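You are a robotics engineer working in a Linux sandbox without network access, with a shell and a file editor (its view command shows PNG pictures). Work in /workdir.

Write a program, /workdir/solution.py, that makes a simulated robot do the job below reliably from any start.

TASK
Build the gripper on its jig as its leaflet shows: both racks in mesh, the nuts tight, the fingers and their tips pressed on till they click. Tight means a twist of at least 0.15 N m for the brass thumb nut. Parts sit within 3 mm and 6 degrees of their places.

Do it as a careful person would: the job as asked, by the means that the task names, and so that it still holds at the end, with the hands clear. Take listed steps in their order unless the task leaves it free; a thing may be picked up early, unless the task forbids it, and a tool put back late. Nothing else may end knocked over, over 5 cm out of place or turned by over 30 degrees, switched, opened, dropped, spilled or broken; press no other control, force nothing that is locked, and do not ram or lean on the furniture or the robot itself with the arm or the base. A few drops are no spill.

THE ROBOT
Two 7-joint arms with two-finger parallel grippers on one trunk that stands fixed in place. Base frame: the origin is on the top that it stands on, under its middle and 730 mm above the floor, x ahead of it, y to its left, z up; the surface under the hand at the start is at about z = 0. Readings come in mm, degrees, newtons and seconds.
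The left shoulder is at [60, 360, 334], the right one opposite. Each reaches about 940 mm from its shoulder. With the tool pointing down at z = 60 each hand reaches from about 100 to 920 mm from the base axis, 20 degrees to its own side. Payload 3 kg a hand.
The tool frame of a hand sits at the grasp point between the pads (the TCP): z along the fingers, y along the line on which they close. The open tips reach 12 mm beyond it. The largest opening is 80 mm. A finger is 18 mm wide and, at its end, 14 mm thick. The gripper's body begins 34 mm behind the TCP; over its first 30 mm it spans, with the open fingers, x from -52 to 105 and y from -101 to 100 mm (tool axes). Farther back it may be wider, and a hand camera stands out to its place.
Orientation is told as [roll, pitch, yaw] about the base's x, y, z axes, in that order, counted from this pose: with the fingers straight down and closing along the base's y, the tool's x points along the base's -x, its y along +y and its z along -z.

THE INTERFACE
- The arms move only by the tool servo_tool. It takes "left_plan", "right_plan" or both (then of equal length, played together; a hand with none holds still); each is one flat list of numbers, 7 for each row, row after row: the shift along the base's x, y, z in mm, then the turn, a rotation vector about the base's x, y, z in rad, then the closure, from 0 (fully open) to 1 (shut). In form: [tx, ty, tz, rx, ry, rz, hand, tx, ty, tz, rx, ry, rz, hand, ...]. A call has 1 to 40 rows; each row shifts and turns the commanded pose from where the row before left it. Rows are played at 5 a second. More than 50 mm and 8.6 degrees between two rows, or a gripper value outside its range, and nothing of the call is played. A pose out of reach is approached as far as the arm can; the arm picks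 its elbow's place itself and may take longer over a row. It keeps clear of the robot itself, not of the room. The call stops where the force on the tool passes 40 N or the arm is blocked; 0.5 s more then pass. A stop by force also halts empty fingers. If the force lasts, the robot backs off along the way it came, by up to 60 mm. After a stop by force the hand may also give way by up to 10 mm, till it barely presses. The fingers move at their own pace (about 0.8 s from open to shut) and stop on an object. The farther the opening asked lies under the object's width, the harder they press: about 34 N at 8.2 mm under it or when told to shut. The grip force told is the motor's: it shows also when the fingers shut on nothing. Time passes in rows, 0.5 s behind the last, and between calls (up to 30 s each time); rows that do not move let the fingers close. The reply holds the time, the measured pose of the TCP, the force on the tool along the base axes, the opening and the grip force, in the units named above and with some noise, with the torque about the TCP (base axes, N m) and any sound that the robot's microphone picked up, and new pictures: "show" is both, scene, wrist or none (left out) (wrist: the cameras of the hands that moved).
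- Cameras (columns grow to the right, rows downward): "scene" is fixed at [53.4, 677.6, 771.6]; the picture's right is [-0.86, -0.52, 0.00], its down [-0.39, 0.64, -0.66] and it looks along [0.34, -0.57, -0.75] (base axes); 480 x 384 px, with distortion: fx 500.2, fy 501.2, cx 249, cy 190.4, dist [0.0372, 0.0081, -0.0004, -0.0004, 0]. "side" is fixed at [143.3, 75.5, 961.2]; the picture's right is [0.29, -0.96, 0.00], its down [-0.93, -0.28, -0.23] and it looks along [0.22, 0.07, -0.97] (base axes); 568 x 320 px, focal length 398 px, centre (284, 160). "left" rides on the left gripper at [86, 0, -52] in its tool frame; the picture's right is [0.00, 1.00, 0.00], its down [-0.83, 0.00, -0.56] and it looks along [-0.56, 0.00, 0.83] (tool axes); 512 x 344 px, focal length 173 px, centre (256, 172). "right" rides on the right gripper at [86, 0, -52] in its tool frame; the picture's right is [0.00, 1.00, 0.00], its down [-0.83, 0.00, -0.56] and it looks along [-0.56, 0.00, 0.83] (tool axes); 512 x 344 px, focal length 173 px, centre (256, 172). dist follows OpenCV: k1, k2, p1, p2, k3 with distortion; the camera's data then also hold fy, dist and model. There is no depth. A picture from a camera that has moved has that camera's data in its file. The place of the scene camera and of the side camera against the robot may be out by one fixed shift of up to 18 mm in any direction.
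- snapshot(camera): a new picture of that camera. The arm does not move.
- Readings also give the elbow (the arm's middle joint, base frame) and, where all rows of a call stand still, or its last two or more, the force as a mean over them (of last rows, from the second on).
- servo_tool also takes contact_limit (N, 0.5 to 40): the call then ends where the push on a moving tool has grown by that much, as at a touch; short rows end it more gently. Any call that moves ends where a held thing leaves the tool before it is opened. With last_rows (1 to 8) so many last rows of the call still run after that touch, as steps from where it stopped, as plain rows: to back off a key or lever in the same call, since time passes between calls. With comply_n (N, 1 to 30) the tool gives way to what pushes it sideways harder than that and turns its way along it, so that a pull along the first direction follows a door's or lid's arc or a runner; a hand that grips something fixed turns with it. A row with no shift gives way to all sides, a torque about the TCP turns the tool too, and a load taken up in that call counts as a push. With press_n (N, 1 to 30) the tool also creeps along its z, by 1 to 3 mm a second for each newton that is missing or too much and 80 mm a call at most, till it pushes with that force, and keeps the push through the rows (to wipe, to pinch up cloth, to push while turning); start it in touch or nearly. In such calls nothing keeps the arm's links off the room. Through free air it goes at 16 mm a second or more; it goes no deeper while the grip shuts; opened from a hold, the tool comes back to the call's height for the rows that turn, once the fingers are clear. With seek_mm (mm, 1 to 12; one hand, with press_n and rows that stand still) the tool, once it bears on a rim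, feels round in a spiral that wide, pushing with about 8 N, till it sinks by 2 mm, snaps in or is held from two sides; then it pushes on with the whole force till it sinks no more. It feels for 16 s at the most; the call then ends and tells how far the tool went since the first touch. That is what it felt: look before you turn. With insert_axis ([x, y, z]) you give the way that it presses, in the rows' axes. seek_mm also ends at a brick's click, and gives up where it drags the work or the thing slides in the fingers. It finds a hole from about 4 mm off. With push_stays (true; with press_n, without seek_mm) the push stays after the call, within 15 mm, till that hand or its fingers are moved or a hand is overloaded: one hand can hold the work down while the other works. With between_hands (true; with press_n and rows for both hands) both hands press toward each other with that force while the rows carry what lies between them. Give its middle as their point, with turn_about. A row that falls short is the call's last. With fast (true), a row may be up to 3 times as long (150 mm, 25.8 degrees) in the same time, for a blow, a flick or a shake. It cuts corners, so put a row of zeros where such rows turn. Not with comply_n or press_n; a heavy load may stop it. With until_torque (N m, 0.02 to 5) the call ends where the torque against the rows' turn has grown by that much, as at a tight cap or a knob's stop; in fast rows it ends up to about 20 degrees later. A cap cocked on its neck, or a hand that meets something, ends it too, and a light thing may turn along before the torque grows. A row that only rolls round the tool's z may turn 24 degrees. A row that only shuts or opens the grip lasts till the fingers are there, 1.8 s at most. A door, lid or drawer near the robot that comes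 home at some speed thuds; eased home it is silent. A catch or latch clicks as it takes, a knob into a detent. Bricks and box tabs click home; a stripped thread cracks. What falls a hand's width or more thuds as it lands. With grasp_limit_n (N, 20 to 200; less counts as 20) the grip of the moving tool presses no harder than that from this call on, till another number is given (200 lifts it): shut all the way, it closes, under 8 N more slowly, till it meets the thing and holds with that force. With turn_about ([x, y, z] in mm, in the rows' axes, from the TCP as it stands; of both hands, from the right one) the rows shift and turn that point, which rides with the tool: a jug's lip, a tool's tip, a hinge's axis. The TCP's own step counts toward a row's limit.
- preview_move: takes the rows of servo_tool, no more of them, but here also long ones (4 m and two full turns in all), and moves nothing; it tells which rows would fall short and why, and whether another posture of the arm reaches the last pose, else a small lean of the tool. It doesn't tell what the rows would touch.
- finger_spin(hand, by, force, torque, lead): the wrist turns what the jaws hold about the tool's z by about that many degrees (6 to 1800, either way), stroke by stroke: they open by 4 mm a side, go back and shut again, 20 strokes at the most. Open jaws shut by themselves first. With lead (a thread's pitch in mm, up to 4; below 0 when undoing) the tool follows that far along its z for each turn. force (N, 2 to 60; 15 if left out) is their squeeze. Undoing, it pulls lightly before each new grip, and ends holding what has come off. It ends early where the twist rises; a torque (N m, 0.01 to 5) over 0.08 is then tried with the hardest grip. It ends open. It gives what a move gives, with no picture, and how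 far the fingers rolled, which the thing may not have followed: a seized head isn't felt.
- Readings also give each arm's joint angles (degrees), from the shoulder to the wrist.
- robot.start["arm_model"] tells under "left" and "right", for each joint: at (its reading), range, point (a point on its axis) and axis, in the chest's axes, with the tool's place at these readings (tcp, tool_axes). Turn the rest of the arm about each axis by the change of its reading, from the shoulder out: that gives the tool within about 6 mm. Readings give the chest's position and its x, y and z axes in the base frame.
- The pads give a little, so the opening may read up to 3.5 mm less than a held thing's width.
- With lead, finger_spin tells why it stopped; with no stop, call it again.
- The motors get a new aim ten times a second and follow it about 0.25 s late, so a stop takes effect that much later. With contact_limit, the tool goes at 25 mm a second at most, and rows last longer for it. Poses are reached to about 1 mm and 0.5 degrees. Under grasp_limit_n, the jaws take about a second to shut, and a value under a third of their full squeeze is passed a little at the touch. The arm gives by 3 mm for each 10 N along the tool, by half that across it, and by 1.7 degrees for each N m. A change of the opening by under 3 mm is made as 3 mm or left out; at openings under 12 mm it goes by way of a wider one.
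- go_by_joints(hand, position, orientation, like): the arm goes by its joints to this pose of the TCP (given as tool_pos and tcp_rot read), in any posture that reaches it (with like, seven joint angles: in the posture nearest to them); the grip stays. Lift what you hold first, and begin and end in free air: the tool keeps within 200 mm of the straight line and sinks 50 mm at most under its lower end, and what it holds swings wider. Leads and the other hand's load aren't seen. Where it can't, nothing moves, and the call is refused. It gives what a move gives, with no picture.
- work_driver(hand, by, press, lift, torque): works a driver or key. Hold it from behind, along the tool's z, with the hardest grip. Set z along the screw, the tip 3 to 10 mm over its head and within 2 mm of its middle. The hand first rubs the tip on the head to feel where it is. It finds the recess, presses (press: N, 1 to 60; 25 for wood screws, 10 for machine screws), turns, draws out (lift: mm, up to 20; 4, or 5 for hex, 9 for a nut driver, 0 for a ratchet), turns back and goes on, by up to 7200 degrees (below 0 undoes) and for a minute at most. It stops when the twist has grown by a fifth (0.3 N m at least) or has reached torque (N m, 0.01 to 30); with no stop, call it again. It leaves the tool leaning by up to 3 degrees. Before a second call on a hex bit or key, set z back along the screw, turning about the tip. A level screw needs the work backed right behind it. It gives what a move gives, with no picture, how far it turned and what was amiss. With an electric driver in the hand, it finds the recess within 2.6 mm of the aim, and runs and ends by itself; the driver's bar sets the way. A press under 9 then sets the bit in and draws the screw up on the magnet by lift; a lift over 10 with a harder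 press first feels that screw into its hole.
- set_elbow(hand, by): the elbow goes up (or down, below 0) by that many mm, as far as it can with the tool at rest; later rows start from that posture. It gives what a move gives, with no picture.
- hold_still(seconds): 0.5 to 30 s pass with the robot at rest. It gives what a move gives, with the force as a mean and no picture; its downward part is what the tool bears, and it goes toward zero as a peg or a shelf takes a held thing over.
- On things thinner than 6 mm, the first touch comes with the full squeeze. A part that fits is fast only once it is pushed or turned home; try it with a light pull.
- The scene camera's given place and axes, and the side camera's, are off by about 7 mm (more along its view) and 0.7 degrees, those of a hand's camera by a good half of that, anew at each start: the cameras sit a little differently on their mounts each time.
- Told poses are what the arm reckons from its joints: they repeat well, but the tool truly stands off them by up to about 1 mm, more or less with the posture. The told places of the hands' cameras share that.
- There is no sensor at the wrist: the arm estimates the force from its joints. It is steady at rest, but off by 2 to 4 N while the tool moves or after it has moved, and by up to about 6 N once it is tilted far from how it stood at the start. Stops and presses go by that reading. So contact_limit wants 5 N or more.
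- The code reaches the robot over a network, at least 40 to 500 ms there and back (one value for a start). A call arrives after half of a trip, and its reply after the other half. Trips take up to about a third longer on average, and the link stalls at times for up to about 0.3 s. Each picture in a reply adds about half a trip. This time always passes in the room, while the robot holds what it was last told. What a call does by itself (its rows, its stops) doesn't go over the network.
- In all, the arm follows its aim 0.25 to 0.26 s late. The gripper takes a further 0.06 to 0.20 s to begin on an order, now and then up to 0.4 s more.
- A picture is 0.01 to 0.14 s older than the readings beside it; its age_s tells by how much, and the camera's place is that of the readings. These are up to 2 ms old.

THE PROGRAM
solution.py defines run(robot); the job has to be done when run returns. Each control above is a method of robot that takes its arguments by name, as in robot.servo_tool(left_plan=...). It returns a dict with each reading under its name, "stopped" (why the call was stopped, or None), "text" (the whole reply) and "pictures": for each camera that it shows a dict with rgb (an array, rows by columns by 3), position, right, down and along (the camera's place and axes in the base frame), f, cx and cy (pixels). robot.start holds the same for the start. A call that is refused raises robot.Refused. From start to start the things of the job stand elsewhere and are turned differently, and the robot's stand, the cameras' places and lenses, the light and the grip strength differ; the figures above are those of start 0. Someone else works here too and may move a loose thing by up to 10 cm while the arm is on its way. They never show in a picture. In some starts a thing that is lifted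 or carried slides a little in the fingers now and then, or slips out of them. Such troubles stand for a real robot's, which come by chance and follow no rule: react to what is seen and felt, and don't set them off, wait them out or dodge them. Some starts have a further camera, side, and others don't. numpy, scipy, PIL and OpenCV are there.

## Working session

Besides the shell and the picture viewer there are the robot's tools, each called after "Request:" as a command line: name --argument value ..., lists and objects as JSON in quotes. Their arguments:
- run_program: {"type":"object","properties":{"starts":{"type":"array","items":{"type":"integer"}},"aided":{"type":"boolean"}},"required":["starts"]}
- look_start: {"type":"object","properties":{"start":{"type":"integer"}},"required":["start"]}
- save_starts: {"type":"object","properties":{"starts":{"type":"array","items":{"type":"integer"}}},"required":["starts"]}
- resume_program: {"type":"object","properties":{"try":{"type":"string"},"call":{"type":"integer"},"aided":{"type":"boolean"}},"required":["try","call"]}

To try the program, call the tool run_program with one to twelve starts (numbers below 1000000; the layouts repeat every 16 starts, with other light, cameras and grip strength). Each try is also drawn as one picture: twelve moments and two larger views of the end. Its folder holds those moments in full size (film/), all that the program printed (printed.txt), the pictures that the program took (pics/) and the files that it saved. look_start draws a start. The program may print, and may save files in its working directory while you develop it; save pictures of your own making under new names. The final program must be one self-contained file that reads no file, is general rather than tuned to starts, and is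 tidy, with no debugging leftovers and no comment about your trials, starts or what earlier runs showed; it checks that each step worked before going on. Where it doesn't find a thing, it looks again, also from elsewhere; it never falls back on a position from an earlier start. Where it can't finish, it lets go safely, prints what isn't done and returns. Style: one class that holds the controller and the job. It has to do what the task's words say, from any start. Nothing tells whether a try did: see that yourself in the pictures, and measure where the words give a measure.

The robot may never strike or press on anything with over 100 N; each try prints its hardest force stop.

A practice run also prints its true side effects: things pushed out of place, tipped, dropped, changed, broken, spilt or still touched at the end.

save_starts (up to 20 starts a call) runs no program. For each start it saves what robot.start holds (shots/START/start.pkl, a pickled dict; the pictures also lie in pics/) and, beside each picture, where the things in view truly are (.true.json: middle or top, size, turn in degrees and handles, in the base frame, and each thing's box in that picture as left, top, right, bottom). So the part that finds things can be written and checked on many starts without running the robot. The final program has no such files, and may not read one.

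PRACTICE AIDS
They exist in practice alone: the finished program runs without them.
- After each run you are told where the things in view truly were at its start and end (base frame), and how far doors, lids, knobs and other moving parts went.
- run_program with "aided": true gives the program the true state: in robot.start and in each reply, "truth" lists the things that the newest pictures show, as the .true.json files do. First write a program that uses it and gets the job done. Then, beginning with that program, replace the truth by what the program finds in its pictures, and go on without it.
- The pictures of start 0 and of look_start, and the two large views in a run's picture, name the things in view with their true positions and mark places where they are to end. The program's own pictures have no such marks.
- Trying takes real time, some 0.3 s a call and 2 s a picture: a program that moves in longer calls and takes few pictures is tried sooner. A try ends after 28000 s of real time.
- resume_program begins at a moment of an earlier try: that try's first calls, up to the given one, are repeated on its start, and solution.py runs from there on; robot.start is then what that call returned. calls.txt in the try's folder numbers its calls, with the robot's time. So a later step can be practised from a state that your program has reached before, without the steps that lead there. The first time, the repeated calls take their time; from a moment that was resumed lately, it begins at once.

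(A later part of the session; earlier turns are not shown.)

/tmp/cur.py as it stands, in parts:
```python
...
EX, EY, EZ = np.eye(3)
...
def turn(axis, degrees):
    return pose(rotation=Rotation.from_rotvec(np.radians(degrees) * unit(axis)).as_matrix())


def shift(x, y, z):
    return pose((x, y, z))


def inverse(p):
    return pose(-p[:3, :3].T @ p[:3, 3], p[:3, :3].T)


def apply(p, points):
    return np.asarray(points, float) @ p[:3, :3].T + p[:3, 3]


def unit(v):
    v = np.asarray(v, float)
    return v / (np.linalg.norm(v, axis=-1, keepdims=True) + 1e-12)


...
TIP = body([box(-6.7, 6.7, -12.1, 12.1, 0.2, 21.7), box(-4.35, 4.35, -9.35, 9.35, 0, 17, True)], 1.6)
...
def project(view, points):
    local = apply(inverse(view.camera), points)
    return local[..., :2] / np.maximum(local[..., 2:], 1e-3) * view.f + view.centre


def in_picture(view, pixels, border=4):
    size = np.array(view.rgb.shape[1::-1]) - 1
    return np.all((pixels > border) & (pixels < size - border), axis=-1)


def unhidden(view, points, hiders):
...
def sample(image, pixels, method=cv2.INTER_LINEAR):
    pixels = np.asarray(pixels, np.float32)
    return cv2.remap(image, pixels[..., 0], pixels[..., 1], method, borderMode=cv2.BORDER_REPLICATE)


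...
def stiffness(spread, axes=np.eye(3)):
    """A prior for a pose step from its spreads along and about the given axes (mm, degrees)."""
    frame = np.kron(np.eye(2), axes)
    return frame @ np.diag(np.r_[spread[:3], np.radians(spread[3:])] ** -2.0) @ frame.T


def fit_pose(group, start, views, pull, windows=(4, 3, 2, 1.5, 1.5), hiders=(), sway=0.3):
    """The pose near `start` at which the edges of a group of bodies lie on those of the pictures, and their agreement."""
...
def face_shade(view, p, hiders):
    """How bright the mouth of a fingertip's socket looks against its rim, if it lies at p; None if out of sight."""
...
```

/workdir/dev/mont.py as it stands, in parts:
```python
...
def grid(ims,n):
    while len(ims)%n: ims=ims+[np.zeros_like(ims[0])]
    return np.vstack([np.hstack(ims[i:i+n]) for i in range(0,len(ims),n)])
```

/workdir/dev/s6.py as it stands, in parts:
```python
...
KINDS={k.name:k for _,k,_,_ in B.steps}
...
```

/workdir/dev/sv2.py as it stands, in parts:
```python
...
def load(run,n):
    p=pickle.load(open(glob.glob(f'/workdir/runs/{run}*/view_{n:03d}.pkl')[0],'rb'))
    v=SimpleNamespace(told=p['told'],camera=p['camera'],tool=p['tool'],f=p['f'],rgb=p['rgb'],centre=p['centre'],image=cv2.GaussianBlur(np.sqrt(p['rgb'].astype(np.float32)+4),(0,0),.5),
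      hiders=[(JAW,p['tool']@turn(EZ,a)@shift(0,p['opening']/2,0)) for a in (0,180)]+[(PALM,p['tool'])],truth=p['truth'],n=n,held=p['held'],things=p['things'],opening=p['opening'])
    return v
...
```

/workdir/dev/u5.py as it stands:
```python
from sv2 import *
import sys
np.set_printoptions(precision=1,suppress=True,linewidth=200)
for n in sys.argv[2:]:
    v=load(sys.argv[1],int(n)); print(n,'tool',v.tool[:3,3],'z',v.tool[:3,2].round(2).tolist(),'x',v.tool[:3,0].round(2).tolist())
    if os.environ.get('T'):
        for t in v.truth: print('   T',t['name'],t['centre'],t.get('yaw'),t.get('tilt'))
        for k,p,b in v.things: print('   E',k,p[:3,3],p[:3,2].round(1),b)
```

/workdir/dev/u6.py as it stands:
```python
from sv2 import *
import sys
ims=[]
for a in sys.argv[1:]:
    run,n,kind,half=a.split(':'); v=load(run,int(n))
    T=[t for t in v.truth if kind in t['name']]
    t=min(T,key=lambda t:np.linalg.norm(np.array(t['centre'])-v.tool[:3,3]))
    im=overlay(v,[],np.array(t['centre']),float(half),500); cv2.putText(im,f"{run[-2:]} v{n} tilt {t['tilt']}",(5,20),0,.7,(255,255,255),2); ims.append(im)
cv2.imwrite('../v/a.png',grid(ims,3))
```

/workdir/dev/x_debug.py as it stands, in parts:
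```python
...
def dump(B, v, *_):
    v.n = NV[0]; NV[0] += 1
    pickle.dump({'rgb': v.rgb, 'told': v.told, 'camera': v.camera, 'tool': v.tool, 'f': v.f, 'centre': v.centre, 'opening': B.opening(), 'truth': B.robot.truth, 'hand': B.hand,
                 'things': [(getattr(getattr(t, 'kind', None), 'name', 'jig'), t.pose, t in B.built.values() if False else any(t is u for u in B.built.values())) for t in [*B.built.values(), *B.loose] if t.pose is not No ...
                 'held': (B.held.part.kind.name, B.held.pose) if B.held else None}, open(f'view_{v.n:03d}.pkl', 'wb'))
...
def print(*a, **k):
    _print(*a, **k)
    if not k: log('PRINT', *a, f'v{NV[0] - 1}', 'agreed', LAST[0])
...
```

```bash
cd /workdir; grep -n -A200 'DONE first tip' runs/028_start60/log.txt | grep -v '^[0-9]*-    shade' | cut -c1-190 | head -90
```

```text
242:DONE first tip #923 t=1466.8 cpu=102
243-  rest tip [261.  41.   7.] [-1.  0.  0.] est-true [-0.3  0.  -1.3] yaw -121.1/-174.0 tilt 90.0/90
244-find_again missing [] v130 #950
249-  study tip v135 est-true [  0.3  -2.8 -10. ] yaw -15.6/-174.0 tilt 91.5/90
250-  lose tip [251.  26.  -2.] from jig [-95. -51.]
251-PRINT Trying again: no way to take a tip. v135 agreed 0.39
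252-  rest tip [239.  39.   7.] [-1.  0.  0.] est-true [-0.1 -0.1 -1. ] yaw 27.6/-174.0 tilt 90.0/90
253-find_again missing [] v143 #993
258-  study tip v148 est-true [-0.6 -0.7 -0.3] yaw 53.2/-174.0 tilt 90.0/90
259-  refit tip v150 [ 0.1  1.2 -0.3 -0.  -0.   0.2] 0.73 est-true [-0.5  0.5 -0.5] yaw -3.1/-174.0 tilt 90.0/90
260-  take True 1  lean 7.0 w 23.6 spot [array([196., 148.])] #1025
261-  set_down [198. 155.  45.] #1032
262-  refit tip v152 [ 0.3 -2.7 -1.7 -0.  -0.   0. ] 0.48 est-true [-0.1 -2.2 -2.2] yaw -11.0/60.0 tilt 90.0/90
263-  take True 1  lean 30.0 w 23.6 spot [] #1048
264-  held v154 [ 0.2 -0.2  0.3  0.   0.  -0. ] 0.43 0.36 est-true [-0.5 -1.7 -1.5] yaw 90.0/90.0 tilt 2.0/178
265-  assembly [ 1.4 -2.6  1.7  0.2 -0.7  0. ] seat [-0.5 -1.2 -0.  -0.3 -1.7  0. ] 0.34
266-    sink (22, 3) False at [-4.2  5.  21.6  0.1 -0.1 -0.1]
267-  held v155 [ 0.  0.  0. -0. -0.  0.] 0.59 0.41 est-true [-0.  -1.3 -1.4] yaw 90.0/90.0 tilt 0.4/180
268-  assembly [ 1.3 -2.2  2.   0.3 -0.7  0.1] seat [0.1 0.1 0.1 0.2 0.8 0.1] 0.35
269-    sink (14, 1.2) True at [ 0.7 -0.3 17.   0.2  0.2 -0. ]
270-   #1064 8 3 z 158.1 F [1.1, -1.7, 8.5] w 23.6 | the right tool went since the first touch: [-2.4, -0.9, 0.1]
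271-    push (8,) at [-0.2  2.4 17.   0.   0.1 -1.1]
272-  held v157 [ 0.3  0.2  0.3 -0.1 -0.   0.1] 0.54 0.38 est-true [-0.2 -2.2 -1.5] yaw 91.2/91.0 tilt 0.7/179
273-  assembly [ 1.2 -2.3  1.8  0.2 -0.6  0.1] seat [  0.6 -13.5  -0.1  -0.3   1.2   0. ] 0.48
274-    sink (22, 3) False at [ 0.8  0.5 22.1  0.  -0.4  1. ]
275-  held v158 [ 0.3 -0.2  0.4  0.  -0.  -0. ] 0.56 0.44 est-true [-0.1 -2.8 -1.7] yaw 91.3/91.0 tilt 1.7/178
276-  assembly [ 1.2 -2.6  1.   0.2 -0.8  0.1] seat [-0.1  1.1  0.1  0.3  0.2 -0. ] 0.59
277-    sink (14, 1.2) True at [ 0.2 -0.4 18.2  0.1 -0.2  0.2]
278-   #1079 8 3 z 157.7 F [-0.5, -4.0, 6.3] w 23.6 | the right tool went since the first touch: [-0.9, 3.5, 0.0]
279-    push (8,) at [ 4.2  0.5 18.1 -0.1 -0.  -1.3]
280-  set_down [204. 155.  47.] #1087
281-  refit tip v160 [ 0.9 -0.9 -1.9 -0.  -0.  -0.4] 0.47 est-true [-0.7 -2.6 -2.4] yaw 96.1/60.0 tilt 90.0/90
282-  take True 1  lean 30.0 w 23.6 spot [] #1103
283-  held v162 [-0.   0.1 -0.  -0.1 -0.   0.1] 0.46 0.47 est-true [-0.  -1.5 -1.6] yaw -89.9/89.0 tilt 2.0/178
284-  assembly [ 0.9 -2.5  1.6  0.2 -0.7  0.2] seat [-0.2 -5.3 -0.1 -0.  -1.9 -0.1] 0.51
285-    sink (22, 3) False at [-0.9  0.3 22.3 -0.6  0.  -0.1]
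286-  held v163 [-0.3 -0.2 -0.4  0.1  0.  -0.1] 0.45 0.42 est-true [ 0.5 -0.4 -1.1] yaw -89.7/89.0 tilt 0.3/179
287-  assembly [ 0.8 -2.4  1.4  0.2 -0.7  0.4] seat [0.6 0.  0.1 0.  2.7 0. ] 0.53
288-    sink (14, 1.2) True at [-1.1  0.5 17.8 -0.  -0.2  0.2]
289-   #1119 8 3 z 156.2 F [2.7, -0.9, 8.6] w 23.6 | the right tool went since the first touch: [-1.4, 0.4, 0.1]
290-    push (8,) at [-1.1 -1.2 17.5  0.1 -0.4 -0.7]
291-  held v165 [-0.4  0.2 -0.5 -0.   0.   0. ] 0.61 0.56 est-true [ 0.3  0.  -1.4] yaw -88.8/90.0 tilt 2.6/177
292-  assembly [ 0.9 -2.6  1.8  0.3 -0.7  0.2] seat [-0.6 -0.5 -0.1 -0.1 -2.8 -0.1] 0.36
293-    sink (22, 3) False at [-0.1 -1.4 21.9 -0.2  0.2  1. ]
294-  held v166 [-0.3 -0.1 -0.4 -0.1 -0.   0.1] 0.55 0.49 est-true [-0.2  0.3 -2.2] yaw -88.9/90.0 tilt 0.5/179
295-  assembly [ 0.8 -2.3  2.3  0.3 -0.7  0.4] seat [0.3 0.3 0.1 0.1 1.3 0. ] 0.56
296-    sink (14, 1.2) True at [-0.2  0.2 16.6  0.1 -0.1 -0.1]
297-   #1133 8 3 z 156.4 F [0.5, -2.5, 7.7] w 23.6 | the right tool went since the first touch: [-0.2, 4.0, 0.1]
298-    push (8,) at [-4.6  0.2 16.3  0.1 -0.2 -1.5]
299-  set_down [203. 152.  47.] #1141
300-  refit tip v168 [ 1.  -0.7 -2.  -0.   0.  -0.3] 0.54 est-true [-0.8 -2.  -2.5] yaw -100.7/60.0 tilt 90.0/90
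301-  take True 1  lean 30.0 w 23.6 spot [] #1157
302-  held v170 [-0.5 -0.3 -0.6  0.1  0.  -0.1] 0.4 0.4 est-true [ 0.6 -1.  -1.8] yaw 90.5/90.0 tilt 1.1/179
303-  assembly [ 1.2 -2.5  1.8  0.4 -0.9  0.3] seat [ 0.2  0.2  0.  -0.  -0.2  0. ] 0.54
304-    sink (22, 3) False at [ 1.1  0.5 22.3 -0.   0.2  0.3]
305-  held v171 [-0.3  0.1 -0.5 -0.   0.   0. ] 0.5 0.39 est-true [-0.2 -0.6 -1.8] yaw 90.6/90.0 tilt 0.6/179
306-  assembly [ 1.  -2.5  2.2  0.4 -0.8  0.4] seat [ 0.1  0.2 -0.  -0.1  1.7  0.1] 0.57
307-    sink (14, 1.2) True at [ 0.2 -0.3 16.5 -0.   0.4  0.1]
308-   #1173 8 3 z 156.9 F [1.4, -4.7, 8.9] w 23.6 | the right tool went since the first touch: [-1.7, 0.2, 0.2]
309-    push (8,) at [ 0.8  1.3 16.6 -0.3  0.2 -1. ]
310-  held v173 [-0.1  0.2 -0.1 -0.1  0.   0. ] 0.46 0.49 est-true [-0.   0.  -1.7] yaw 91.4/91.0 tilt 2.7/177
311-  assembly [ 1.2 -2.3  2.1  0.4 -0.7  0.2] seat [-0.5 -0.9 -0.   0.  -2.1 -0.1] 0.5
312-    sink (22, 3) False at [ 1.2  0.8 22.5  0.5 -0.2  0.8]
313-  held v174 [ 0.   0.  -0.  -0.1  0.   0. ] 0.48 0.52 est-true [ 0.3  0.5 -1.5] yaw 91.0/91.0 tilt 0.9/179
314-  assembly [ 1.2 -2.3  1.9  0.4 -0.7  0.2] seat [ 0.1  0.2 -0.  -0.  -0.2 -0.1] 0.57
315-    sink (14, 1.2) True at [ 0.7 -0.5 16.5  0.2 -0.3  0.3]
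316-   #1190 8 3 z 157.2 F [1.7, -0.5, 10.6] w 23.6 | the right tool went since the first touch: [-2.4, -1.1, 0.1]
317-    push (8,) at [-0.   2.2 16.5  0.1 -0.2 -0.7]
318-  set_down [202. 155.  48.] #1198
319-  refit tip v176 [ 0.7 -0.2 -1.9 -0.  -0.  -0.9] 0.61 est-true [-0.4 -2.3 -2.4] yaw 135.9/60.0 tilt 90.0/90
320-  take True 1  lean 30.0 w 23.6 spot [] #1214
321-  held v178 [ 0.1 -0.1  0.1  0.   0.  -0. ] 0.53 0.33 est-true [ 0.4 -1.3 -1.9] yaw -89.6/90.0 tilt 0.6/179
322-  assembly [ 1.  -2.5  1.7  0.4 -0.7  0.3] seat [ 0.3  0.6  0.  -0.   0.6 -0. ] 0.54
323-    sink (22, 3) False at [ 0.7  1.1 21.6  0.3  0.2  0.1]
324-  held v179 [-0.1 -0.  -0.1 -0.   0.   0. ] 0.59 0.33 est-true [ 0.5 -0.8 -2.1] yaw -89.7/90.0 tilt 0.6/179
325-  assembly [ 0.9 -2.5  1.7  0.3 -0.7  0.4] seat [-0.  -0.1  0.   0.   0.5  0. ] 0.58
326-    sink (14, 1.2) True at [-0.5  0.5 16.9 -0.2  0.1 -0.1]
327-   #1230 8 3 z 157.2 F [0.0, -3.4, 7.2] w 23.6 | the right tool went since the first touch: [-0.4, 4.1, 0.0]
328-    push (8,) at [-4.6  0.4 16.7 -0.3 -0.2 -1.3]
329-  held v181 [ 0.   0.1  0.  -0.   0.   0. ] 0.45 0.36 est-true [-0.2 -1.2 -1.9] yaw -88.2/92.0 tilt 1.3/178
330-  assembly [ 1.  -2.4  2.1  0.4 -0.7  0.3] seat [-0.1 -0.1  0.   0.  -1.  -0. ] 0.41
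331-    sink (22, 3) False at [-0.6  0.3 21.8 -0.1  0.1  1.5]
332-  held v182 [-0.1  0.1 -0.1 -0.  -0.   0. ] 0.49 0.32 est-true [-0.1 -1.5 -2. ] yaw -88.2/92.0 tilt 0.5/179
333-  assembly [ 0.9 -2.3  2.3  0.3 -0.7  0.4] seat [ 0. -0.  0.  0. -0. -0.] 0.57
334-    sink (14, 1.2) True at [-0.9  0.8 16.2 -0.   0.2  0.2]
335-   #1246 8 3 z 157.4 F [0.3, 1.3, 9.1] w 23.6 | the right tool went since the first touch: [-2.5, -1.1, 0.1]
336-    push (8,) at [ 0.3 -2.2 15.9  0.1  0.3 -1.1]
337-  set_down [205. 154.  47.] #1254
338-  refit tip v184 [ 2.  -0.5 -2.1  0.   0.   1.5] 0.56 est-true [-0.3 -2.2 -2.6] yaw 103.3/61.0 tilt 90.0/90
339-  take True 1  lean 30.0 w 23.6 spot [] #1267
```

```bash
cd /workdir; grep -n 'calibrate\|shade\|study tip\|lose\|rest \|DONE\|take True' runs/028_start60/log.txt | cut -c1-150 | head -70; cd dev; python u6.py 028_start60:131:fingertip:30 028_start60:132:fingertip:30 028_start60:144:fingertip:30 028_start60:145:fingertip:30 028_start60:146:fingertip:30 028_start60:147:fingertip:30 028_start60:148:fingertip:30 028_start60:150:fingertip:30 028_start60:152:fingertip:30
```

```text
1:calibrate left [-2.9 -1.5 -2.1  0.6 -0.  -0.3] jig [346.4  74.9  -1.4   0.1   0.   -0.1]
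3:calibrate right [ 1.6  2.1 -4.9 -0.1 -0.4  0.2] jig [347.2  74.9  -1.9  -0.   -0.    0. ]
5:  take True 1  lean 0.0 w 23.9 spot [] #83
16:DONE motor #103 t=169.8 cpu=28
18:  take True 1  lean 0.0 w 47.1 spot [] #119
29:DONE housing #139 t=219.3 cpu=29
31:  take True 1  lean 0.0 w 46.4 spot [] #155
42:DONE guide #175 t=267.7 cpu=31
46:  take True 1  lean 0.0 w 12.9 spot [] #192
57:DONE pinion #210 t=315.8 cpu=35
59:  take True 1  lean 0.0 w 11.0 spot [] #226
73:DONE first rack #252 t=376.6 cpu=47
75:  take True 0  lean 22.0 w 7.2 spot [] #273
100:  take True 0  lean 7.0 w 11.0 spot [] #336
111:DONE second rack #357 t=557.5 cpu=51
113:  take True 0  lean 0.0 w 16.7 spot [] #371
124:DONE cover #391 t=606.3 cpu=53
126:  take True 0  lean 0.0 w 18.6 spot [] #407
149:DONE first nut #530 t=823.0 cpu=56
151:  take True 0  lean 0.0 w 19.0 spot [] #546
173:DONE second nut #670 t=1039.4 cpu=59
175:  take True 0  lean 26.0 w 32.7 spot [array([259., -96.])] #686
178:  take True 0  lean 27.0 w 16.7 spot [array([281., -93.])] #706
181:  take True 0  lean 0.0 w 17.9 spot [array([289., -80.])] #732
184:  take True 0  lean 20.0 w 17.1 spot [array([295., 231.])] #758
187:  take True 1  lean 0.0 w 17.9 spot [] #786
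200:DONE first finger #807 t=1279.3 cpu=83
202:  take True 1  lean 7.0 w 17.9 spot [] #821
215:DONE second finger #839 t=1326.2 cpu=88
216:    shade 0.8517218
217:    shade 1.0095865
218:    shade 0.65342444
219:    shade 1.4293782
220:  study tip v112 est-true [  0.4  -2.9 -10.1] yaw -145.4/-174.0 tilt 91.7/90
221:    shade 0.44315034
222:  study tip v114 est-true [-0.6  0.3  0.3] yaw -159.8/-72.0 tilt 90.0/90
224:  take True 1  lean 8.0 w 20.1 spot [array([286., 230.])] #878
228:  take True 1  lean 30.0 w 23.6 spot [] #902
229:  lose tip [251.  26.  -2.] from jig [-96. -49.]
242:DONE first tip #923 t=1466.8 cpu=102
243:  rest tip [261.  41.   7.] [-1.  0.  0.] est-true [-0.3  0.  -1.3] yaw -121.1/-174.0 tilt 90.0/90
245:    shade 0.99205273
246:    shade None
247:    shade 0.6346609
248:    shade 1.4814814
249:  study tip v135 est-true [  0.3  -2.8 -10. ] yaw -15.6/-174.0 tilt 91.5/90
250:  lose tip [251.  26.  -2.] from jig [-95. -51.]
252:  rest tip [239.  39.   7.] [-1.  0.  0.] est-true [-0.1 -0.1 -1. ] yaw 27.6/-174.0 tilt 90.0/90
254:    shade 0.985133
255:    shade 0.76309943
256:    shade 1.2776505
257:    shade 1.2428375
258:  study tip v148 est-true [-0.6 -0.7 -0.3] yaw 53.2/-174.0 tilt 90.0/90
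260:  take True 1  lean 7.0 w 23.6 spot [array([196., 148.])] #1025
263:  take True 1  lean 30.0 w 23.6 spot [] #1048
282:  take True 1  lean 30.0 w 23.6 spot [] #1103
301:  take True 1  lean 30.0 w 23.6 spot [] #1157
320:  take True 1  lean 30.0 w 23.6 spot [] #1214
339:  take True 1  lean 30.0 w 23.6 spot [] #1267
358:  take True 1  lean 30.0 w 23.6 spot [] #1324
377:  take True 1  lean 30.0 w 23.6 spot [] #1378
396:  take True 1  lean 30.0 w 23.6 spot [] #1435
415:  take True 1  lean 30.0 w 23.6 spot [] #1488
434:  take True 1  lean 30.0 w 23.6 spot [] #1545
449:  take True 1  lean 30.0 w 23.6 spot [] #1595
468:  take True 1  lean 31.0 w 23.6 spot [] #1651
487:  take True 0  lean 30.0 w 23.6 spot [] #1710
```

View /workdir/v/a.png

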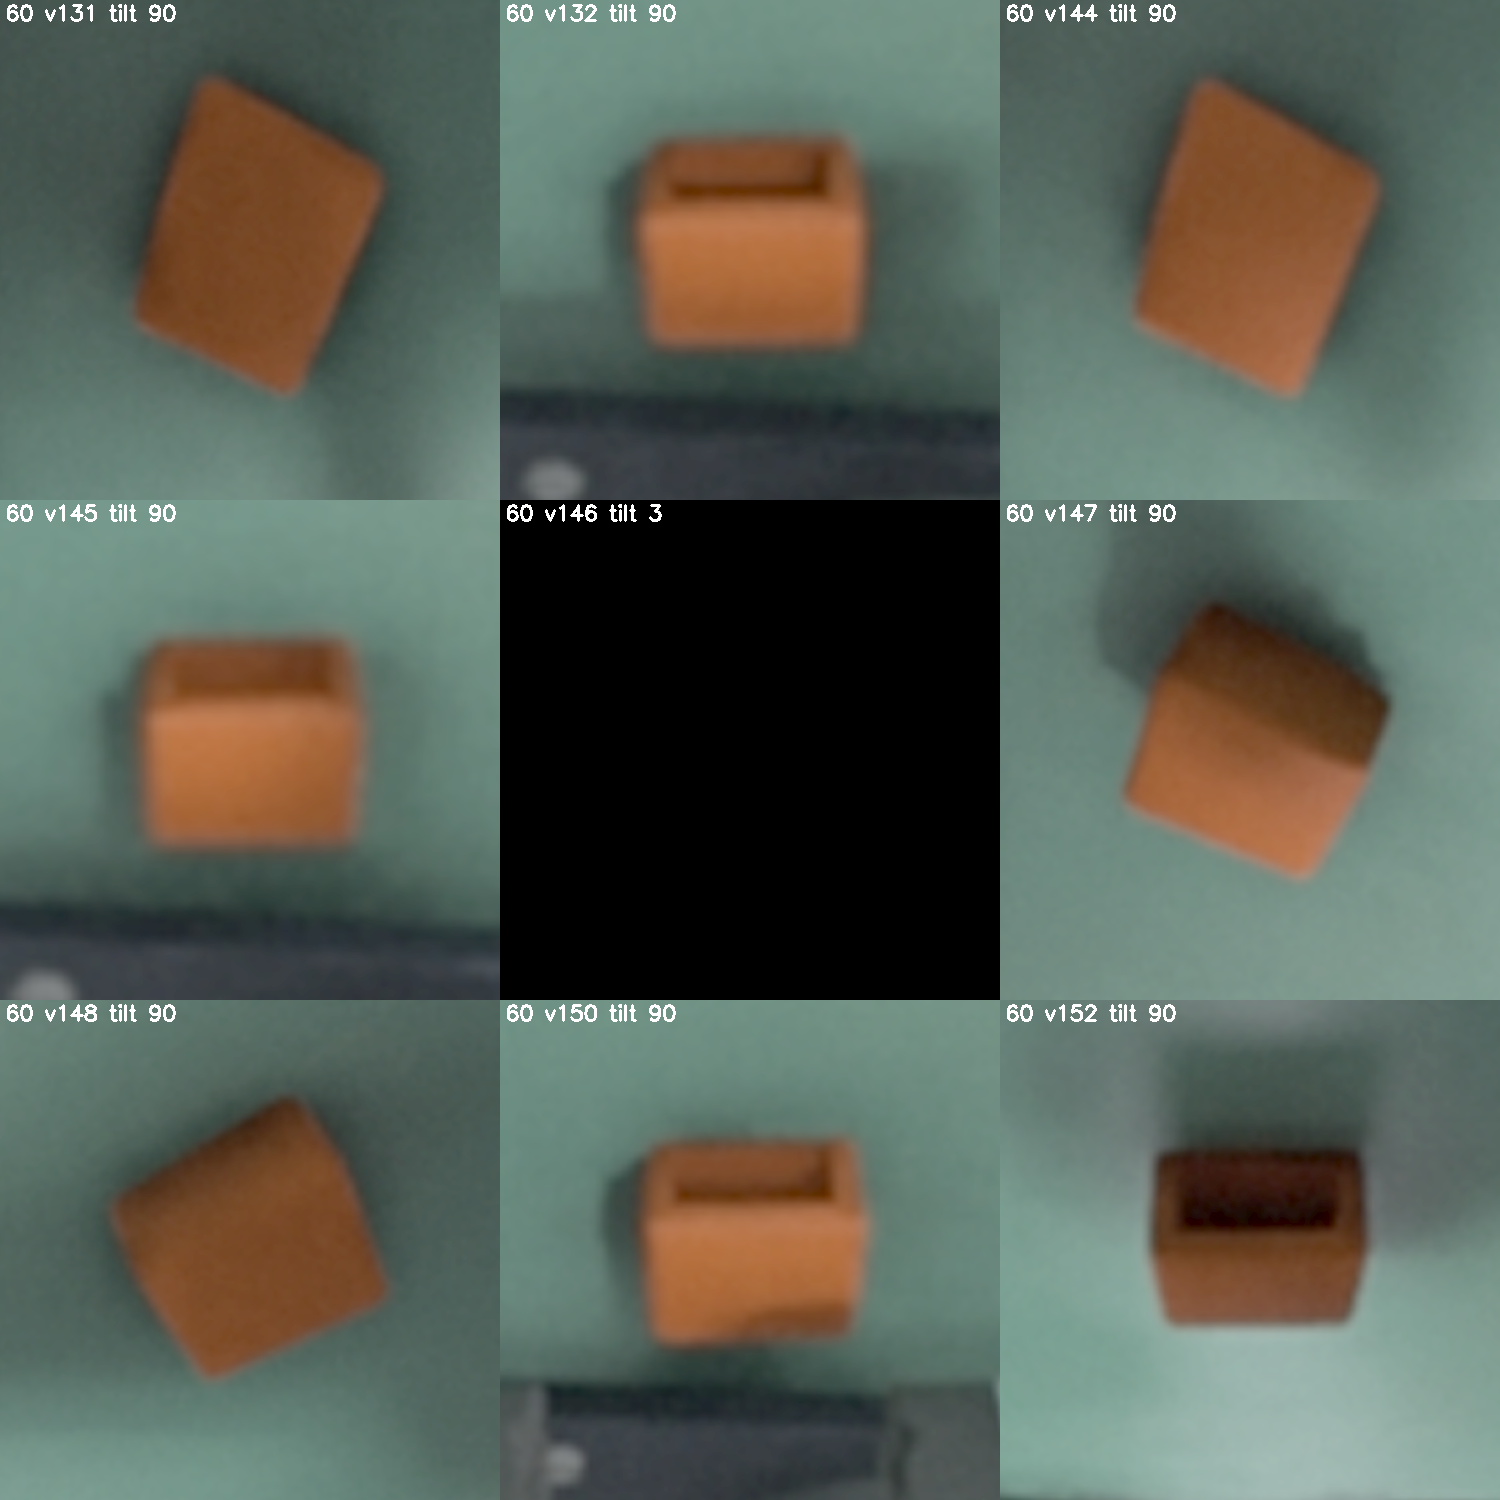

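```bash
cd /workdir/dev; cat > w1.py <<'E'
# gather tip side views
from s6 import *
import cv2
K=KINDS['tip']; out=[]
for d in sorted(glob.glob('/workdir/runs/0[12]*')):
    run=os.path.basename(d)
    for f in sorted(glob.glob(d+'/view_*.pkl')):
        n=int(f[-7:-4])
        if n<14: continue
        try: p=pickle.load(open(f,'rb'))
        except Exception: continue
        if p.get('held') or not p.get('truth') or 'things' not in p: continue
        eye=p['camera'][:3,3]
        for t in p['truth']:
            if t['name']!='rubber fingertip' or t['tilt']!=90 or t['centre'][2]>9: continue
            c=np.array(t['centre']); r=eye-c; dist=np.linalg.norm(r)
            if dist>185 or not 0.45<r[2]/dist<0.82: continue
            est=[q for k,q,b in p['things'] if k=='tip' and q is not None and np.linalg.norm(apply(q,(0,0,11))-c)<4 and abs(q[2,0])>.99]
            if not est: continue
            v=load(run,n); about=shift(*TIP.middle)
            for a in (0,90,180,270):
                g=est[0]@about@turn(EX,a)@inverse(about)
                if unit(g[:3,3]-eye)@g[:3,2]>0.45 and in_picture(v,project(v,c[None]),25).all() and unhidden(v,c[None]+[[0,0,9]],v.hiders).all():
                    out.append((run,n,g,t['yaw']))
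pickle.dump(out,open('/tmp/tips.pkl','wb')); print(len(out))
E
time python w1.py
```

```text
218
real	0m16.494s
user	0m6.775s
sys	0m1.937s
```

```bash
cd /workdir/dev; cat > w2.py <<'E'
from s6 import *
import cv2
K=KINDS['tip']; out=pickle.load(open('/tmp/tips.pkl','rb')); R=[]
for run,n,g,yaw in out:
    v=load(run,n); p,ag=fit_pose(TIP.alone,g,[v],stiffness([4,4,.7,.05,.05,7]),(3,2,1.5),(),.3)
    xs,ys=np.meshgrid(np.linspace(-9,9,37),np.linspace(-14,14,57),indexing='ij')
    P=apply(p,np.dstack([xs*np.sign(p[2,0])*-1,ys,0*xs])); patch=sample(v.rgb.astype(np.float32),project(v,P),cv2.INTER_CUBIC)
    a=(np.degrees(np.arctan2(p[1,2],p[0,2]))-yaw)%360
    R.append(dict(run=run,n=n,p=p,ag=ag,patch=patch,a=a,shade=face_shade(v,p,[])))
pickle.dump(R,open('/tmp/tips2.pkl','wb'))
R.sort(key=lambda r:round(r['a']/90)%4)
ims=[]
for r in R:
    im=np.clip(r['patch'][...,::-1]*200/np.percentile(r['patch'][8:-8,6:-6,0],90),0,255).astype(np.uint8); im=cv2.resize(im,(100,66)); im=cv2.copyMakeBorder(im,0,12,0,2,0)
    cv2.putText(im,f"{round(r['a'])} {r['shade'] or 0:.2f}",(1,76),0,.38,(255,255,255),1); ims.append(im)
from lab import grid
cv2.imwrite('../v/a.png',grid(ims,16))
E
time python w2.py
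```

```text
real	0m6.970s
user	0m7.124s
sys	0m0.132s
```

View /workdir/v/a.png

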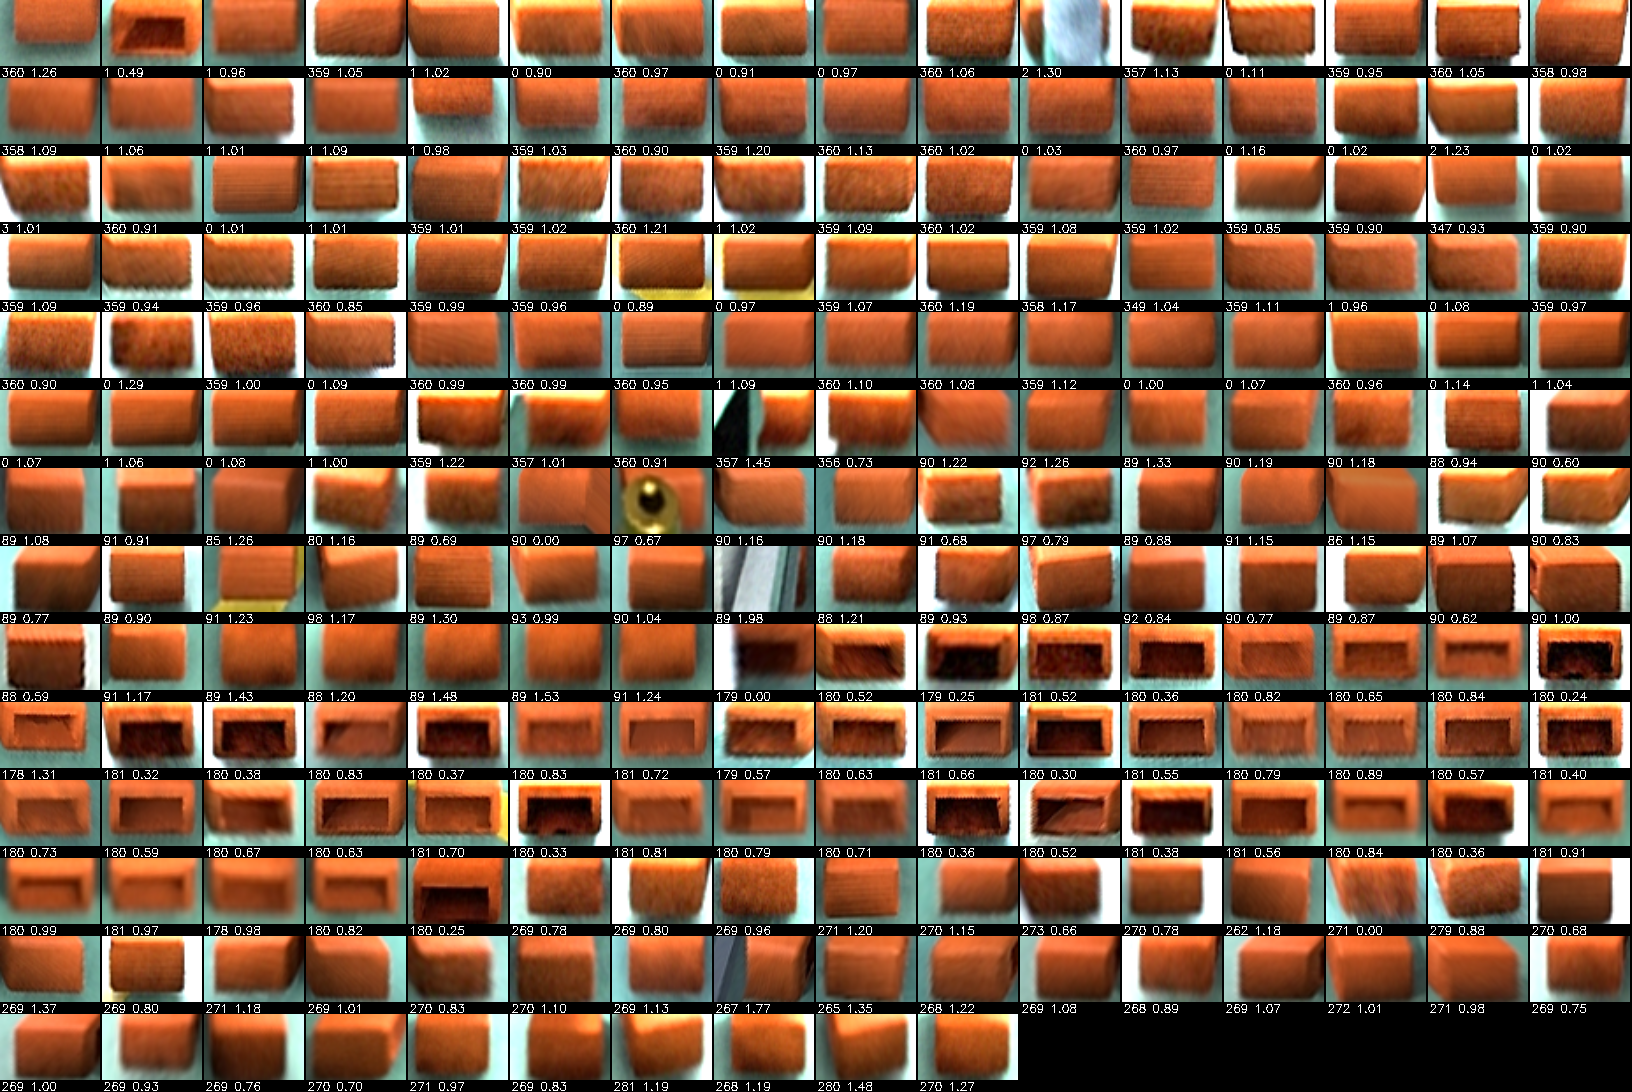

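```bash
cd /workdir/dev; cat > w3.py <<'E'
import pickle,numpy as np,cv2
R=pickle.load(open('/tmp/tips2.pkl','rb'))
lab=np.array([abs(r['a']-180)<20 for r in R]); lab[[i for i,r in enumerate(R) if round(r['a'])==1 and abs((r['shade'] or 0)-.49)<.01]]=True
def hollow(patch,ch,s,pc):
    im=cv2.GaussianBlur(np.maximum(patch@ch,0),(0,0),s)+4
    fill=np.min([np.rot90(np.maximum.accumulate(np.rot90(im,k)),-k) for k in range(4)],axis=0)
    d=(1-im/fill)[8:-8,8:-8]
    return np.percentile(d,pc) if pc else d.mean()
for ch in ([1,0,-1],[1,-1,0],[1,-.5,0],[1,0,0]):
  for s in (.7,1.2):
    for pc in (0,75,90):
        h=np.array([hollow(r['patch'],np.array(ch,np.float32),s,pc) for r in R])
        print(ch,s,pc,'socket',np.sort(h[lab])[:5].round(3),'plain',np.sort(h[~lab])[-6:].round(3))
E
python w3.py
```

```text
[1, 0, -1] 0.7 0 socket [0.    0.001 0.005 0.006 0.009] plain [0.001 0.002 0.006 0.009 0.043 0.152]
[1, 0, -1] 0.7 75 socket [0.    0.    0.    0.    0.003] plain [0.    0.    0.    0.008 0.074 0.237]
[1, 0, -1] 0.7 90 socket [0.    0.    0.021 0.028 0.033] plain [0.    0.004 0.019 0.033 0.116 0.586]
[1, 0, -1] 1.2 0 socket [0.    0.    0.003 0.004 0.007] plain [0.    0.001 0.004 0.006 0.033 0.144]
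[1, 0, -1] 1.2 75 socket [0. 0. 0. 0. 0.] plain [0.    0.    0.    0.002 0.055 0.219]
[1, 0, -1] 1.2 90 socket [0.    0.    0.012 0.018 0.024] plain [0.    0.001 0.015 0.022 0.092 0.564]
[1, -1, 0] 0.7 0 socket [0.001 0.002 0.005 0.007 0.008] plain [0.002 0.003 0.003 0.005 0.006 0.105]
[1, -1, 0] 0.7 75 socket [0.    0.    0.    0.    0.001] plain [0.   0.   0.   0.   0.   0.16]
[1, -1, 0] 0.7 90 socket [0.    0.    0.019 0.03  0.031] plain [0.003 0.006 0.006 0.02  0.024 0.416]
[1, -1, 0] 1.2 0 socket [0.    0.    0.002 0.004 0.005] plain [0.    0.001 0.001 0.001 0.004 0.097]
[1, -1, 0] 1.2 75 socket [0. 0. 0. 0. 0.] plain [0.    0.    0.    0.    0.    0.143]
[1, -1, 0] 1.2 90 socket [0.    0.    0.009 0.019 0.019] plain [0.    0.    0.    0.    0.017 0.393]
[1, -0.5, 0] 0.7 0 socket [0.003 0.009 0.012 0.017 0.017] plain [0.059 0.061 0.062 0.083 0.083 0.17 ]
[1, -0.5, 0] 0.7 75 socket [0.    0.01  0.01  0.015 0.026] plain [0.043 0.06  0.098 0.109 0.196 0.262]
[1, -0.5, 0] 0.7 90 socket [0.012 0.034 0.045 0.056 0.063] plain [0.255 0.267 0.274 0.303 0.335 0.664]
[1, -0.5, 0] 1.2 0 socket [0.002 0.005 0.009 0.013 0.014] plain [0.051 0.053 0.06  0.073 0.075 0.161]
[1, -0.5, 0] 1.2 75 socket [0.    0.005 0.005 0.006 0.019] plain [0.02  0.04  0.079 0.081 0.171 0.256]
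[1, -0.5, 0] 1.2 90 socket [0.005 0.019 0.036 0.046 0.054] plain [0.203 0.245 0.264 0.268 0.326 0.616]
[1, 0, 0] 0.7 0 socket [0.01  0.019 0.022 0.023 0.023] plain [0.142 0.159 0.184 0.19  0.206 0.238]
[1, 0, 0] 0.7 75 socket [0.016 0.016 0.029 0.036 0.038] plain [0.287 0.291 0.292 0.304 0.315 0.329]
[1, 0, 0] 0.7 90 socket [0.041 0.069 0.073 0.078 0.087] plain [0.434 0.446 0.497 0.507 0.552 0.715]
[1, 0, 0] 1.2 0 socket [0.007 0.013 0.015 0.018 0.019] plain [0.137 0.141 0.175 0.175 0.189 0.222]
[1, 0, 0] 1.2 75 socket [0.008 0.011 0.019 0.021 0.028] plain [0.277 0.281 0.282 0.284 0.287 0.294]
[1, 0, 0] 1.2 90 socket [0.03  0.044 0.06  0.064 0.073] plain [0.414 0.432 0.479 0.499 0.523 0.667]
```

```bash
cd /workdir/dev; cat > w4.py <<'E'
from s6 import *
import cv2
R=pickle.load(open('/tmp/tips2.pkl','rb'))
lab=np.array([abs(r['a']-180)<20 for r in R]); lab[[i for i,r in enumerate(R) if round(r['a'])==1 and abs((r['shade'] or 0)-.49)<.01]]=True
V=[load(r['run'],r['n']) for r in R]
def hollow(v,p,w,s):
    xs,ys=np.mgrid[-11:11.1:.5,-16:16.1:.5]
    patch=sample(v.rgb.astype(np.float32),project(v,apply(p,np.dstack([xs,ys,0*xs]))),cv2.INTER_CUBIC)
    im=cv2.GaussianBlur(np.maximum(patch[...,0]-w*patch[...,1],0),(0,0),s)+4
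    fill=np.min([np.rot90(np.maximum.accumulate(np.rot90(im,k)),-k) for k in range(4)],axis=0)
    return (1-im/fill)[(abs(xs)<7)&(abs(ys)<11)].mean()
np.set_printoptions(precision=4)
for w in (.7,.8,.9,1):
  for s in (.7,1.,1.4):
        h=np.array([hollow(v,r['p'],w,s) for v,r in zip(V,R)])
        print(w,s,'socket',np.sort(h[lab])[:6],'plain',np.sort(h[~lab])[-7:])
h=np.array([hollow(v,r['p'],.9,1) for v,r in zip(V,R)])
for i in np.flatnonzero(lab)[np.argsort(h[lab])[:5]]: print(R[i]['run'],R[i]['n'],R[i]['shade'],h[i])
for i in np.flatnonzero(~lab)[np.argsort(-h[~lab])[:5]]: print(R[i]['run'],R[i]['n'],R[i]['shade'],h[i])
E
python w4.py
```

```text
0.7 0.7 socket [0.0012 0.0049 0.0068 0.0101 0.0104 0.0127] plain [0.0314 0.0398 0.0407 0.0502 0.0559 0.0785 0.1241]
0.7 1.0 socket [0.0008 0.0036 0.0057 0.0086 0.0092 0.0107] plain [0.0292 0.0366 0.0378 0.0412 0.0481 0.0597 0.1189]
0.7 1.4 socket [0.0004 0.0021 0.0041 0.0066 0.0072 0.0077] plain [0.0259 0.0304 0.0322 0.0345 0.0396 0.0451 0.1103]
0.8 0.7 socket [0.0009 0.0042 0.0061 0.009  0.0092 0.0099] plain [0.012  0.0164 0.0169 0.0228 0.0588 0.0769 0.1124]
0.8 1.0 socket [0.0006 0.003  0.005  0.0077 0.008  0.0082] plain [0.0107 0.013  0.0142 0.0213 0.0485 0.0641 0.1077]
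0.8 1.4 socket [0.0003 0.0017 0.0035 0.0057 0.0058 0.006 ] plain [0.0081 0.0089 0.0101 0.0187 0.0386 0.0501 0.0998]
0.9 0.7 socket [0.0007 0.0037 0.0054 0.0074 0.0077 0.0078] plain [0.0022 0.0028 0.004  0.0046 0.0078 0.0711 0.0975]
0.9 1.0 socket [0.0004 0.0027 0.0043 0.0049 0.0063 0.0067] plain [0.0014 0.0016 0.0031 0.0039 0.0053 0.0543 0.0937]
0.9 1.4 socket [0.0002 0.0015 0.0024 0.0029 0.0043 0.0048] plain [0.0008 0.0008 0.0021 0.0028 0.0034 0.0378 0.0875]
1 0.7 socket [0.0005 0.0011 0.0034 0.0051 0.0061 0.0064] plain [0.0016 0.0021 0.0023 0.0038 0.0055 0.0057 0.0789]
1 1.0 socket [0.0003 0.0005 0.0024 0.004  0.0048 0.0054] plain [0.0005 0.0009 0.0013 0.0016 0.0042 0.005  0.0754]
1 1.4 socket [0.0001 0.0001 0.0013 0.0026 0.003  0.0038] plain [0.0001 0.0002 0.0003 0.0006 0.0028 0.004  0.0692]
028_start60 145 0.98045635 0.00042814217
024_start52 77 0.7876491 0.0026529394
028_start56 115 0.70697117 0.004333985
014_start18 46 None 0.0048784916
024_start53 150 0.671581 0.0062826336
022_start53 45 0.66977805 0.09370709
028_start56 74 1.9797748 0.054328103
028_start60 133 1.4459935 0.0053041973
024_start53 152 1.1539167 0.0039059387
028_start60 55 1.2152029 0.0031010122
```

```bash
cd /workdir; grep -n -A40 'DONE first tip' runs/028_start59/log.txt | cut -c1-200 | head -40;  grep -n -B14 'DONE first tip' runs/028_start59/log.txt | cut -c1-200 | head -5; cd dev; K=tip,finger,nut python sv2.py 028_start59 125:0 126:80:40 127:0 128:80:40 130:80:40 132:80:40;  python u5.py 028_start59 126 128 130; T=1 python u5.py 028_start59 132 | grep -i 'tip\|tool\|jig'
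```

```text
312:DONE first tip #1028 t=1461.4 cpu=120
313-    shade 1.1454079
314-    shade 0.55620277
315-  study tip v125 est-true [-0.   0.7  0.1] yaw 58.2/-108.0 tilt 90.0/90
316-   #1045 z 58.5 F [0.4, 1.6, -1.5] w 33.9 | the left wrist leant on something, up to 79 N hardest press of base, trunk or arm so far: 35 N stopped in row 11: the arm was blocked (hand on something
317-PRINT Trying again: the arm was stopped on its way. v126 agreed 0.81
318-   #1046 z 88.4 F [1.2, 0.9, -0.7] w 33.9 | hardest press of base, trunk or arm so far: 35 N
319-   #1049 z 84.8 F [0.4, 0.8, -0.3] w 33.9 | hardest press of base, trunk or arm so far: 35 N
320-   #1052 z 48.5 F [-0.6, 1.4, -0.7] w 33.9 | hardest press of base, trunk or arm so far: 35 N
321-  refit tip v128 [-0.1 -0.9 -1.4  0.  -0.   0. ] 0.76 est-true [-0.2 -0.2 -1.4] yaw 45.4/-108.0 tilt 90.0/90
322-   #1054 z 47.5 F [0.2, 1.0, -0.5] w 33.9 | hardest press of base, trunk or arm so far: 35 N
323-   #1055 z 47.4 F [-0.1, 0.8, -0.7] w 33.9 | hardest press of base, trunk or arm so far: 35 N
324-   #1056 z 46.9 F [0.7, 1.8, -0.8] w 33.9 | hardest press of base, trunk or arm so far: 35 N
325-   #1057 z 47.5 F [0.7, 0.7, -0.6] w 33.9 | the left wrist leant on something, up to 9 N hardest press of base, trunk or arm so far: 35 N
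326-   #1058 z 46.3 F [1.1, 0.7, -0.8] w 33.9 | the left wrist leant on something, up to 8 N hardest press of base, trunk or arm so far: 35 N
327-   #1059 z 46.5 F [0.6, 1.3, -0.6] w 33.9 | the left wrist leant on something, up to 33 N hardest press of base, trunk or arm so far: 35 N stopped in row 2: the arm was blocked (hand on something 
328-   #1060 z 47.8 F [0.0, 1.3, -0.9] w 33.9 | hardest press of base, trunk or arm so far: 35 N
329-PRINT Trying again: the fingers met something over the tip. v128 agreed 0.76
330-   #1061 z 78.0 F [0.6, 1.1, 0.8] w 33.9 | hardest press of base, trunk or arm so far: 35 N
331-   #1064 z 84.0 F [0.5, 0.3, -0.9] w 33.9 | hardest press of base, trunk or arm so far: 35 N
332-   #1067 z 47.0 F [0.7, 0.5, -0.3] w 33.9 | hardest press of base, trunk or arm so far: 35 N
333-  refit tip v130 [-0.1 -0.6 -0.5  0.  -0.  -0.5] 0.8 est-true [-0.2 -0.8 -1.9] yaw 49.8/-108.0 tilt 90.0/90
334-   #1069 z 47.1 F [0.5, -0.1, 0.8] w 33.9 | hardest press of base, trunk or arm so far: 35 N
335-   #1070 z 47.0 F [1.1, 0.1, 0.4] w 33.9 | hardest press of base, trunk or arm so far: 35 N
336-   #1071 z 46.4 F [0.9, 0.6, -0.6] w 33.9 | the left wrist leant on something, up to 12 N hardest press of base, trunk or arm so far: 35 N stopped in row 3: the arm was blocked (hand on something 
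337-PRINT Trying again: the arm was stopped on its way. v130 agreed 0.8
338-   #1072 z 76.0 F [1.1, 0.7, -0.9] w 33.9 | hardest press of base, trunk or arm so far: 35 N
339-   #1075 z 84.6 F [0.4, 0.7, -1.5] w 33.9 | hardest press of base, trunk or arm so far: 35 N
340-   #1078 z 46.5 F [1.3, 0.6, 0.5] w 33.9 | hardest press of base, trunk or arm so far: 35 N
341-  refit tip v132 [-0.1  0.2  0.1  0.  -0.  -0.1] 0.81 est-true [-0.3 -0.7 -1.8] yaw 54.9/-108.0 tilt 90.0/90
342-   #1080 z 46.6 F [1.4, 0.5, 0.6] w 33.9 | hardest press of base, trunk or arm so far: 35 N
343-   #1081 z 47.5 F [-0.3, 0.5, 0.6] w 33.9 | the left wrist leant on something, up to 28 N hardest press of base, trunk or arm so far: 35 N stopped in row 3: the arm was blocked
344-PRINT Trying again: the arm was stopped on its way. v132 agreed 0.81
345-   #1082 z 77.0 F [1.1, 0.8, -0.5] w 33.9 | hardest press of base, trunk or arm so far: 35 N
346-   #1086 z 83.7 F [-0.2, -0.6, -0.8] w 33.9 | hardest press of base, trunk or arm so far: 35 N
347-   #1087 z 380.8 F [0.0, -0.3, -1.2] w 80.0 | hardest press of base, trunk or arm so far: 35 N
348-   #1089 z 84.9 F [0.8, -2.4, 1.1] w 33.4 | hardest press of base, trunk or arm so far: 35 N
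349-   #1090 z 84.9 F [0.8, -2.5, 1.1] w 33.4 | hardest press of base, trunk or arm so far: 35 N
350-   #1093 z 47.6 F [0.3, -0.7, 0.5] w 33.4 | hardest press of base, trunk or arm so far: 35 N
351-  refit tip v134 [ 0.4 -0.7  0.5 -0.  -0.   0.5] 0.79 est-true [ 0.1 -1.3 -1.3] yaw 46.3/-108.0 tilt 90.0/90
298-  refit tip v118 [ 0.4 -0.4 -0.6 -0.  -0.   0.3] 0.77 est-true [ 0.  -0.2 -1.1] yaw 147.4/120.0 tilt 90.0/90
299-  take True 0  lean 30.0 w 23.5 spot [] #1008
300-  held v120 [-0.1 -0.2 -0.1  0.   0.  -0. ] 0.41 0.36 est-true [0.3 0.3 0.3] yaw -89.5/-89.0 tilt 3.7/4
301-  assembly [ 0.5  0.1  1.6  0.3 -0.5  0. ] seat [-0.   2.1  0.1 -0.1  0.2 -0. ] 0.55
302-    sink (22, 3) False at [-1.8  1.  21.6  0.1 -0.2 -0. ]
126 tool [ 369.  -168.9   76.1] z [-0.15, -0.48, -0.86] x [0.26, 0.82, -0.51]
128 tool [ 361.3 -120.7   48.5] z [-0.15, -0.48, -0.87] x [0.27, 0.83, -0.5]
130 tool [ 361.5 -121.8   47. ] z [-0.15, -0.48, -0.87] x [0.26, 0.83, -0.5]
132 tool [ 361.2 -121.7   46.5] z [-0.16, -0.47, -0.87] x [0.27, 0.83, -0.5]
   T rubber fingertip [342.0, 42.0, 141.0] -90.0 4
   T rubber fingertip [361.0, -123.0, 8.0] -108.0 90
   E jig [347.4  74.7  -0.3] [-0. -0.  1.] True
   E tip [343.9  42.5 126.9] [-0.1  0.   1. ] True
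   E tip [ 357.4 -134.3    6.1] [0.3 1.  0. ] False
```

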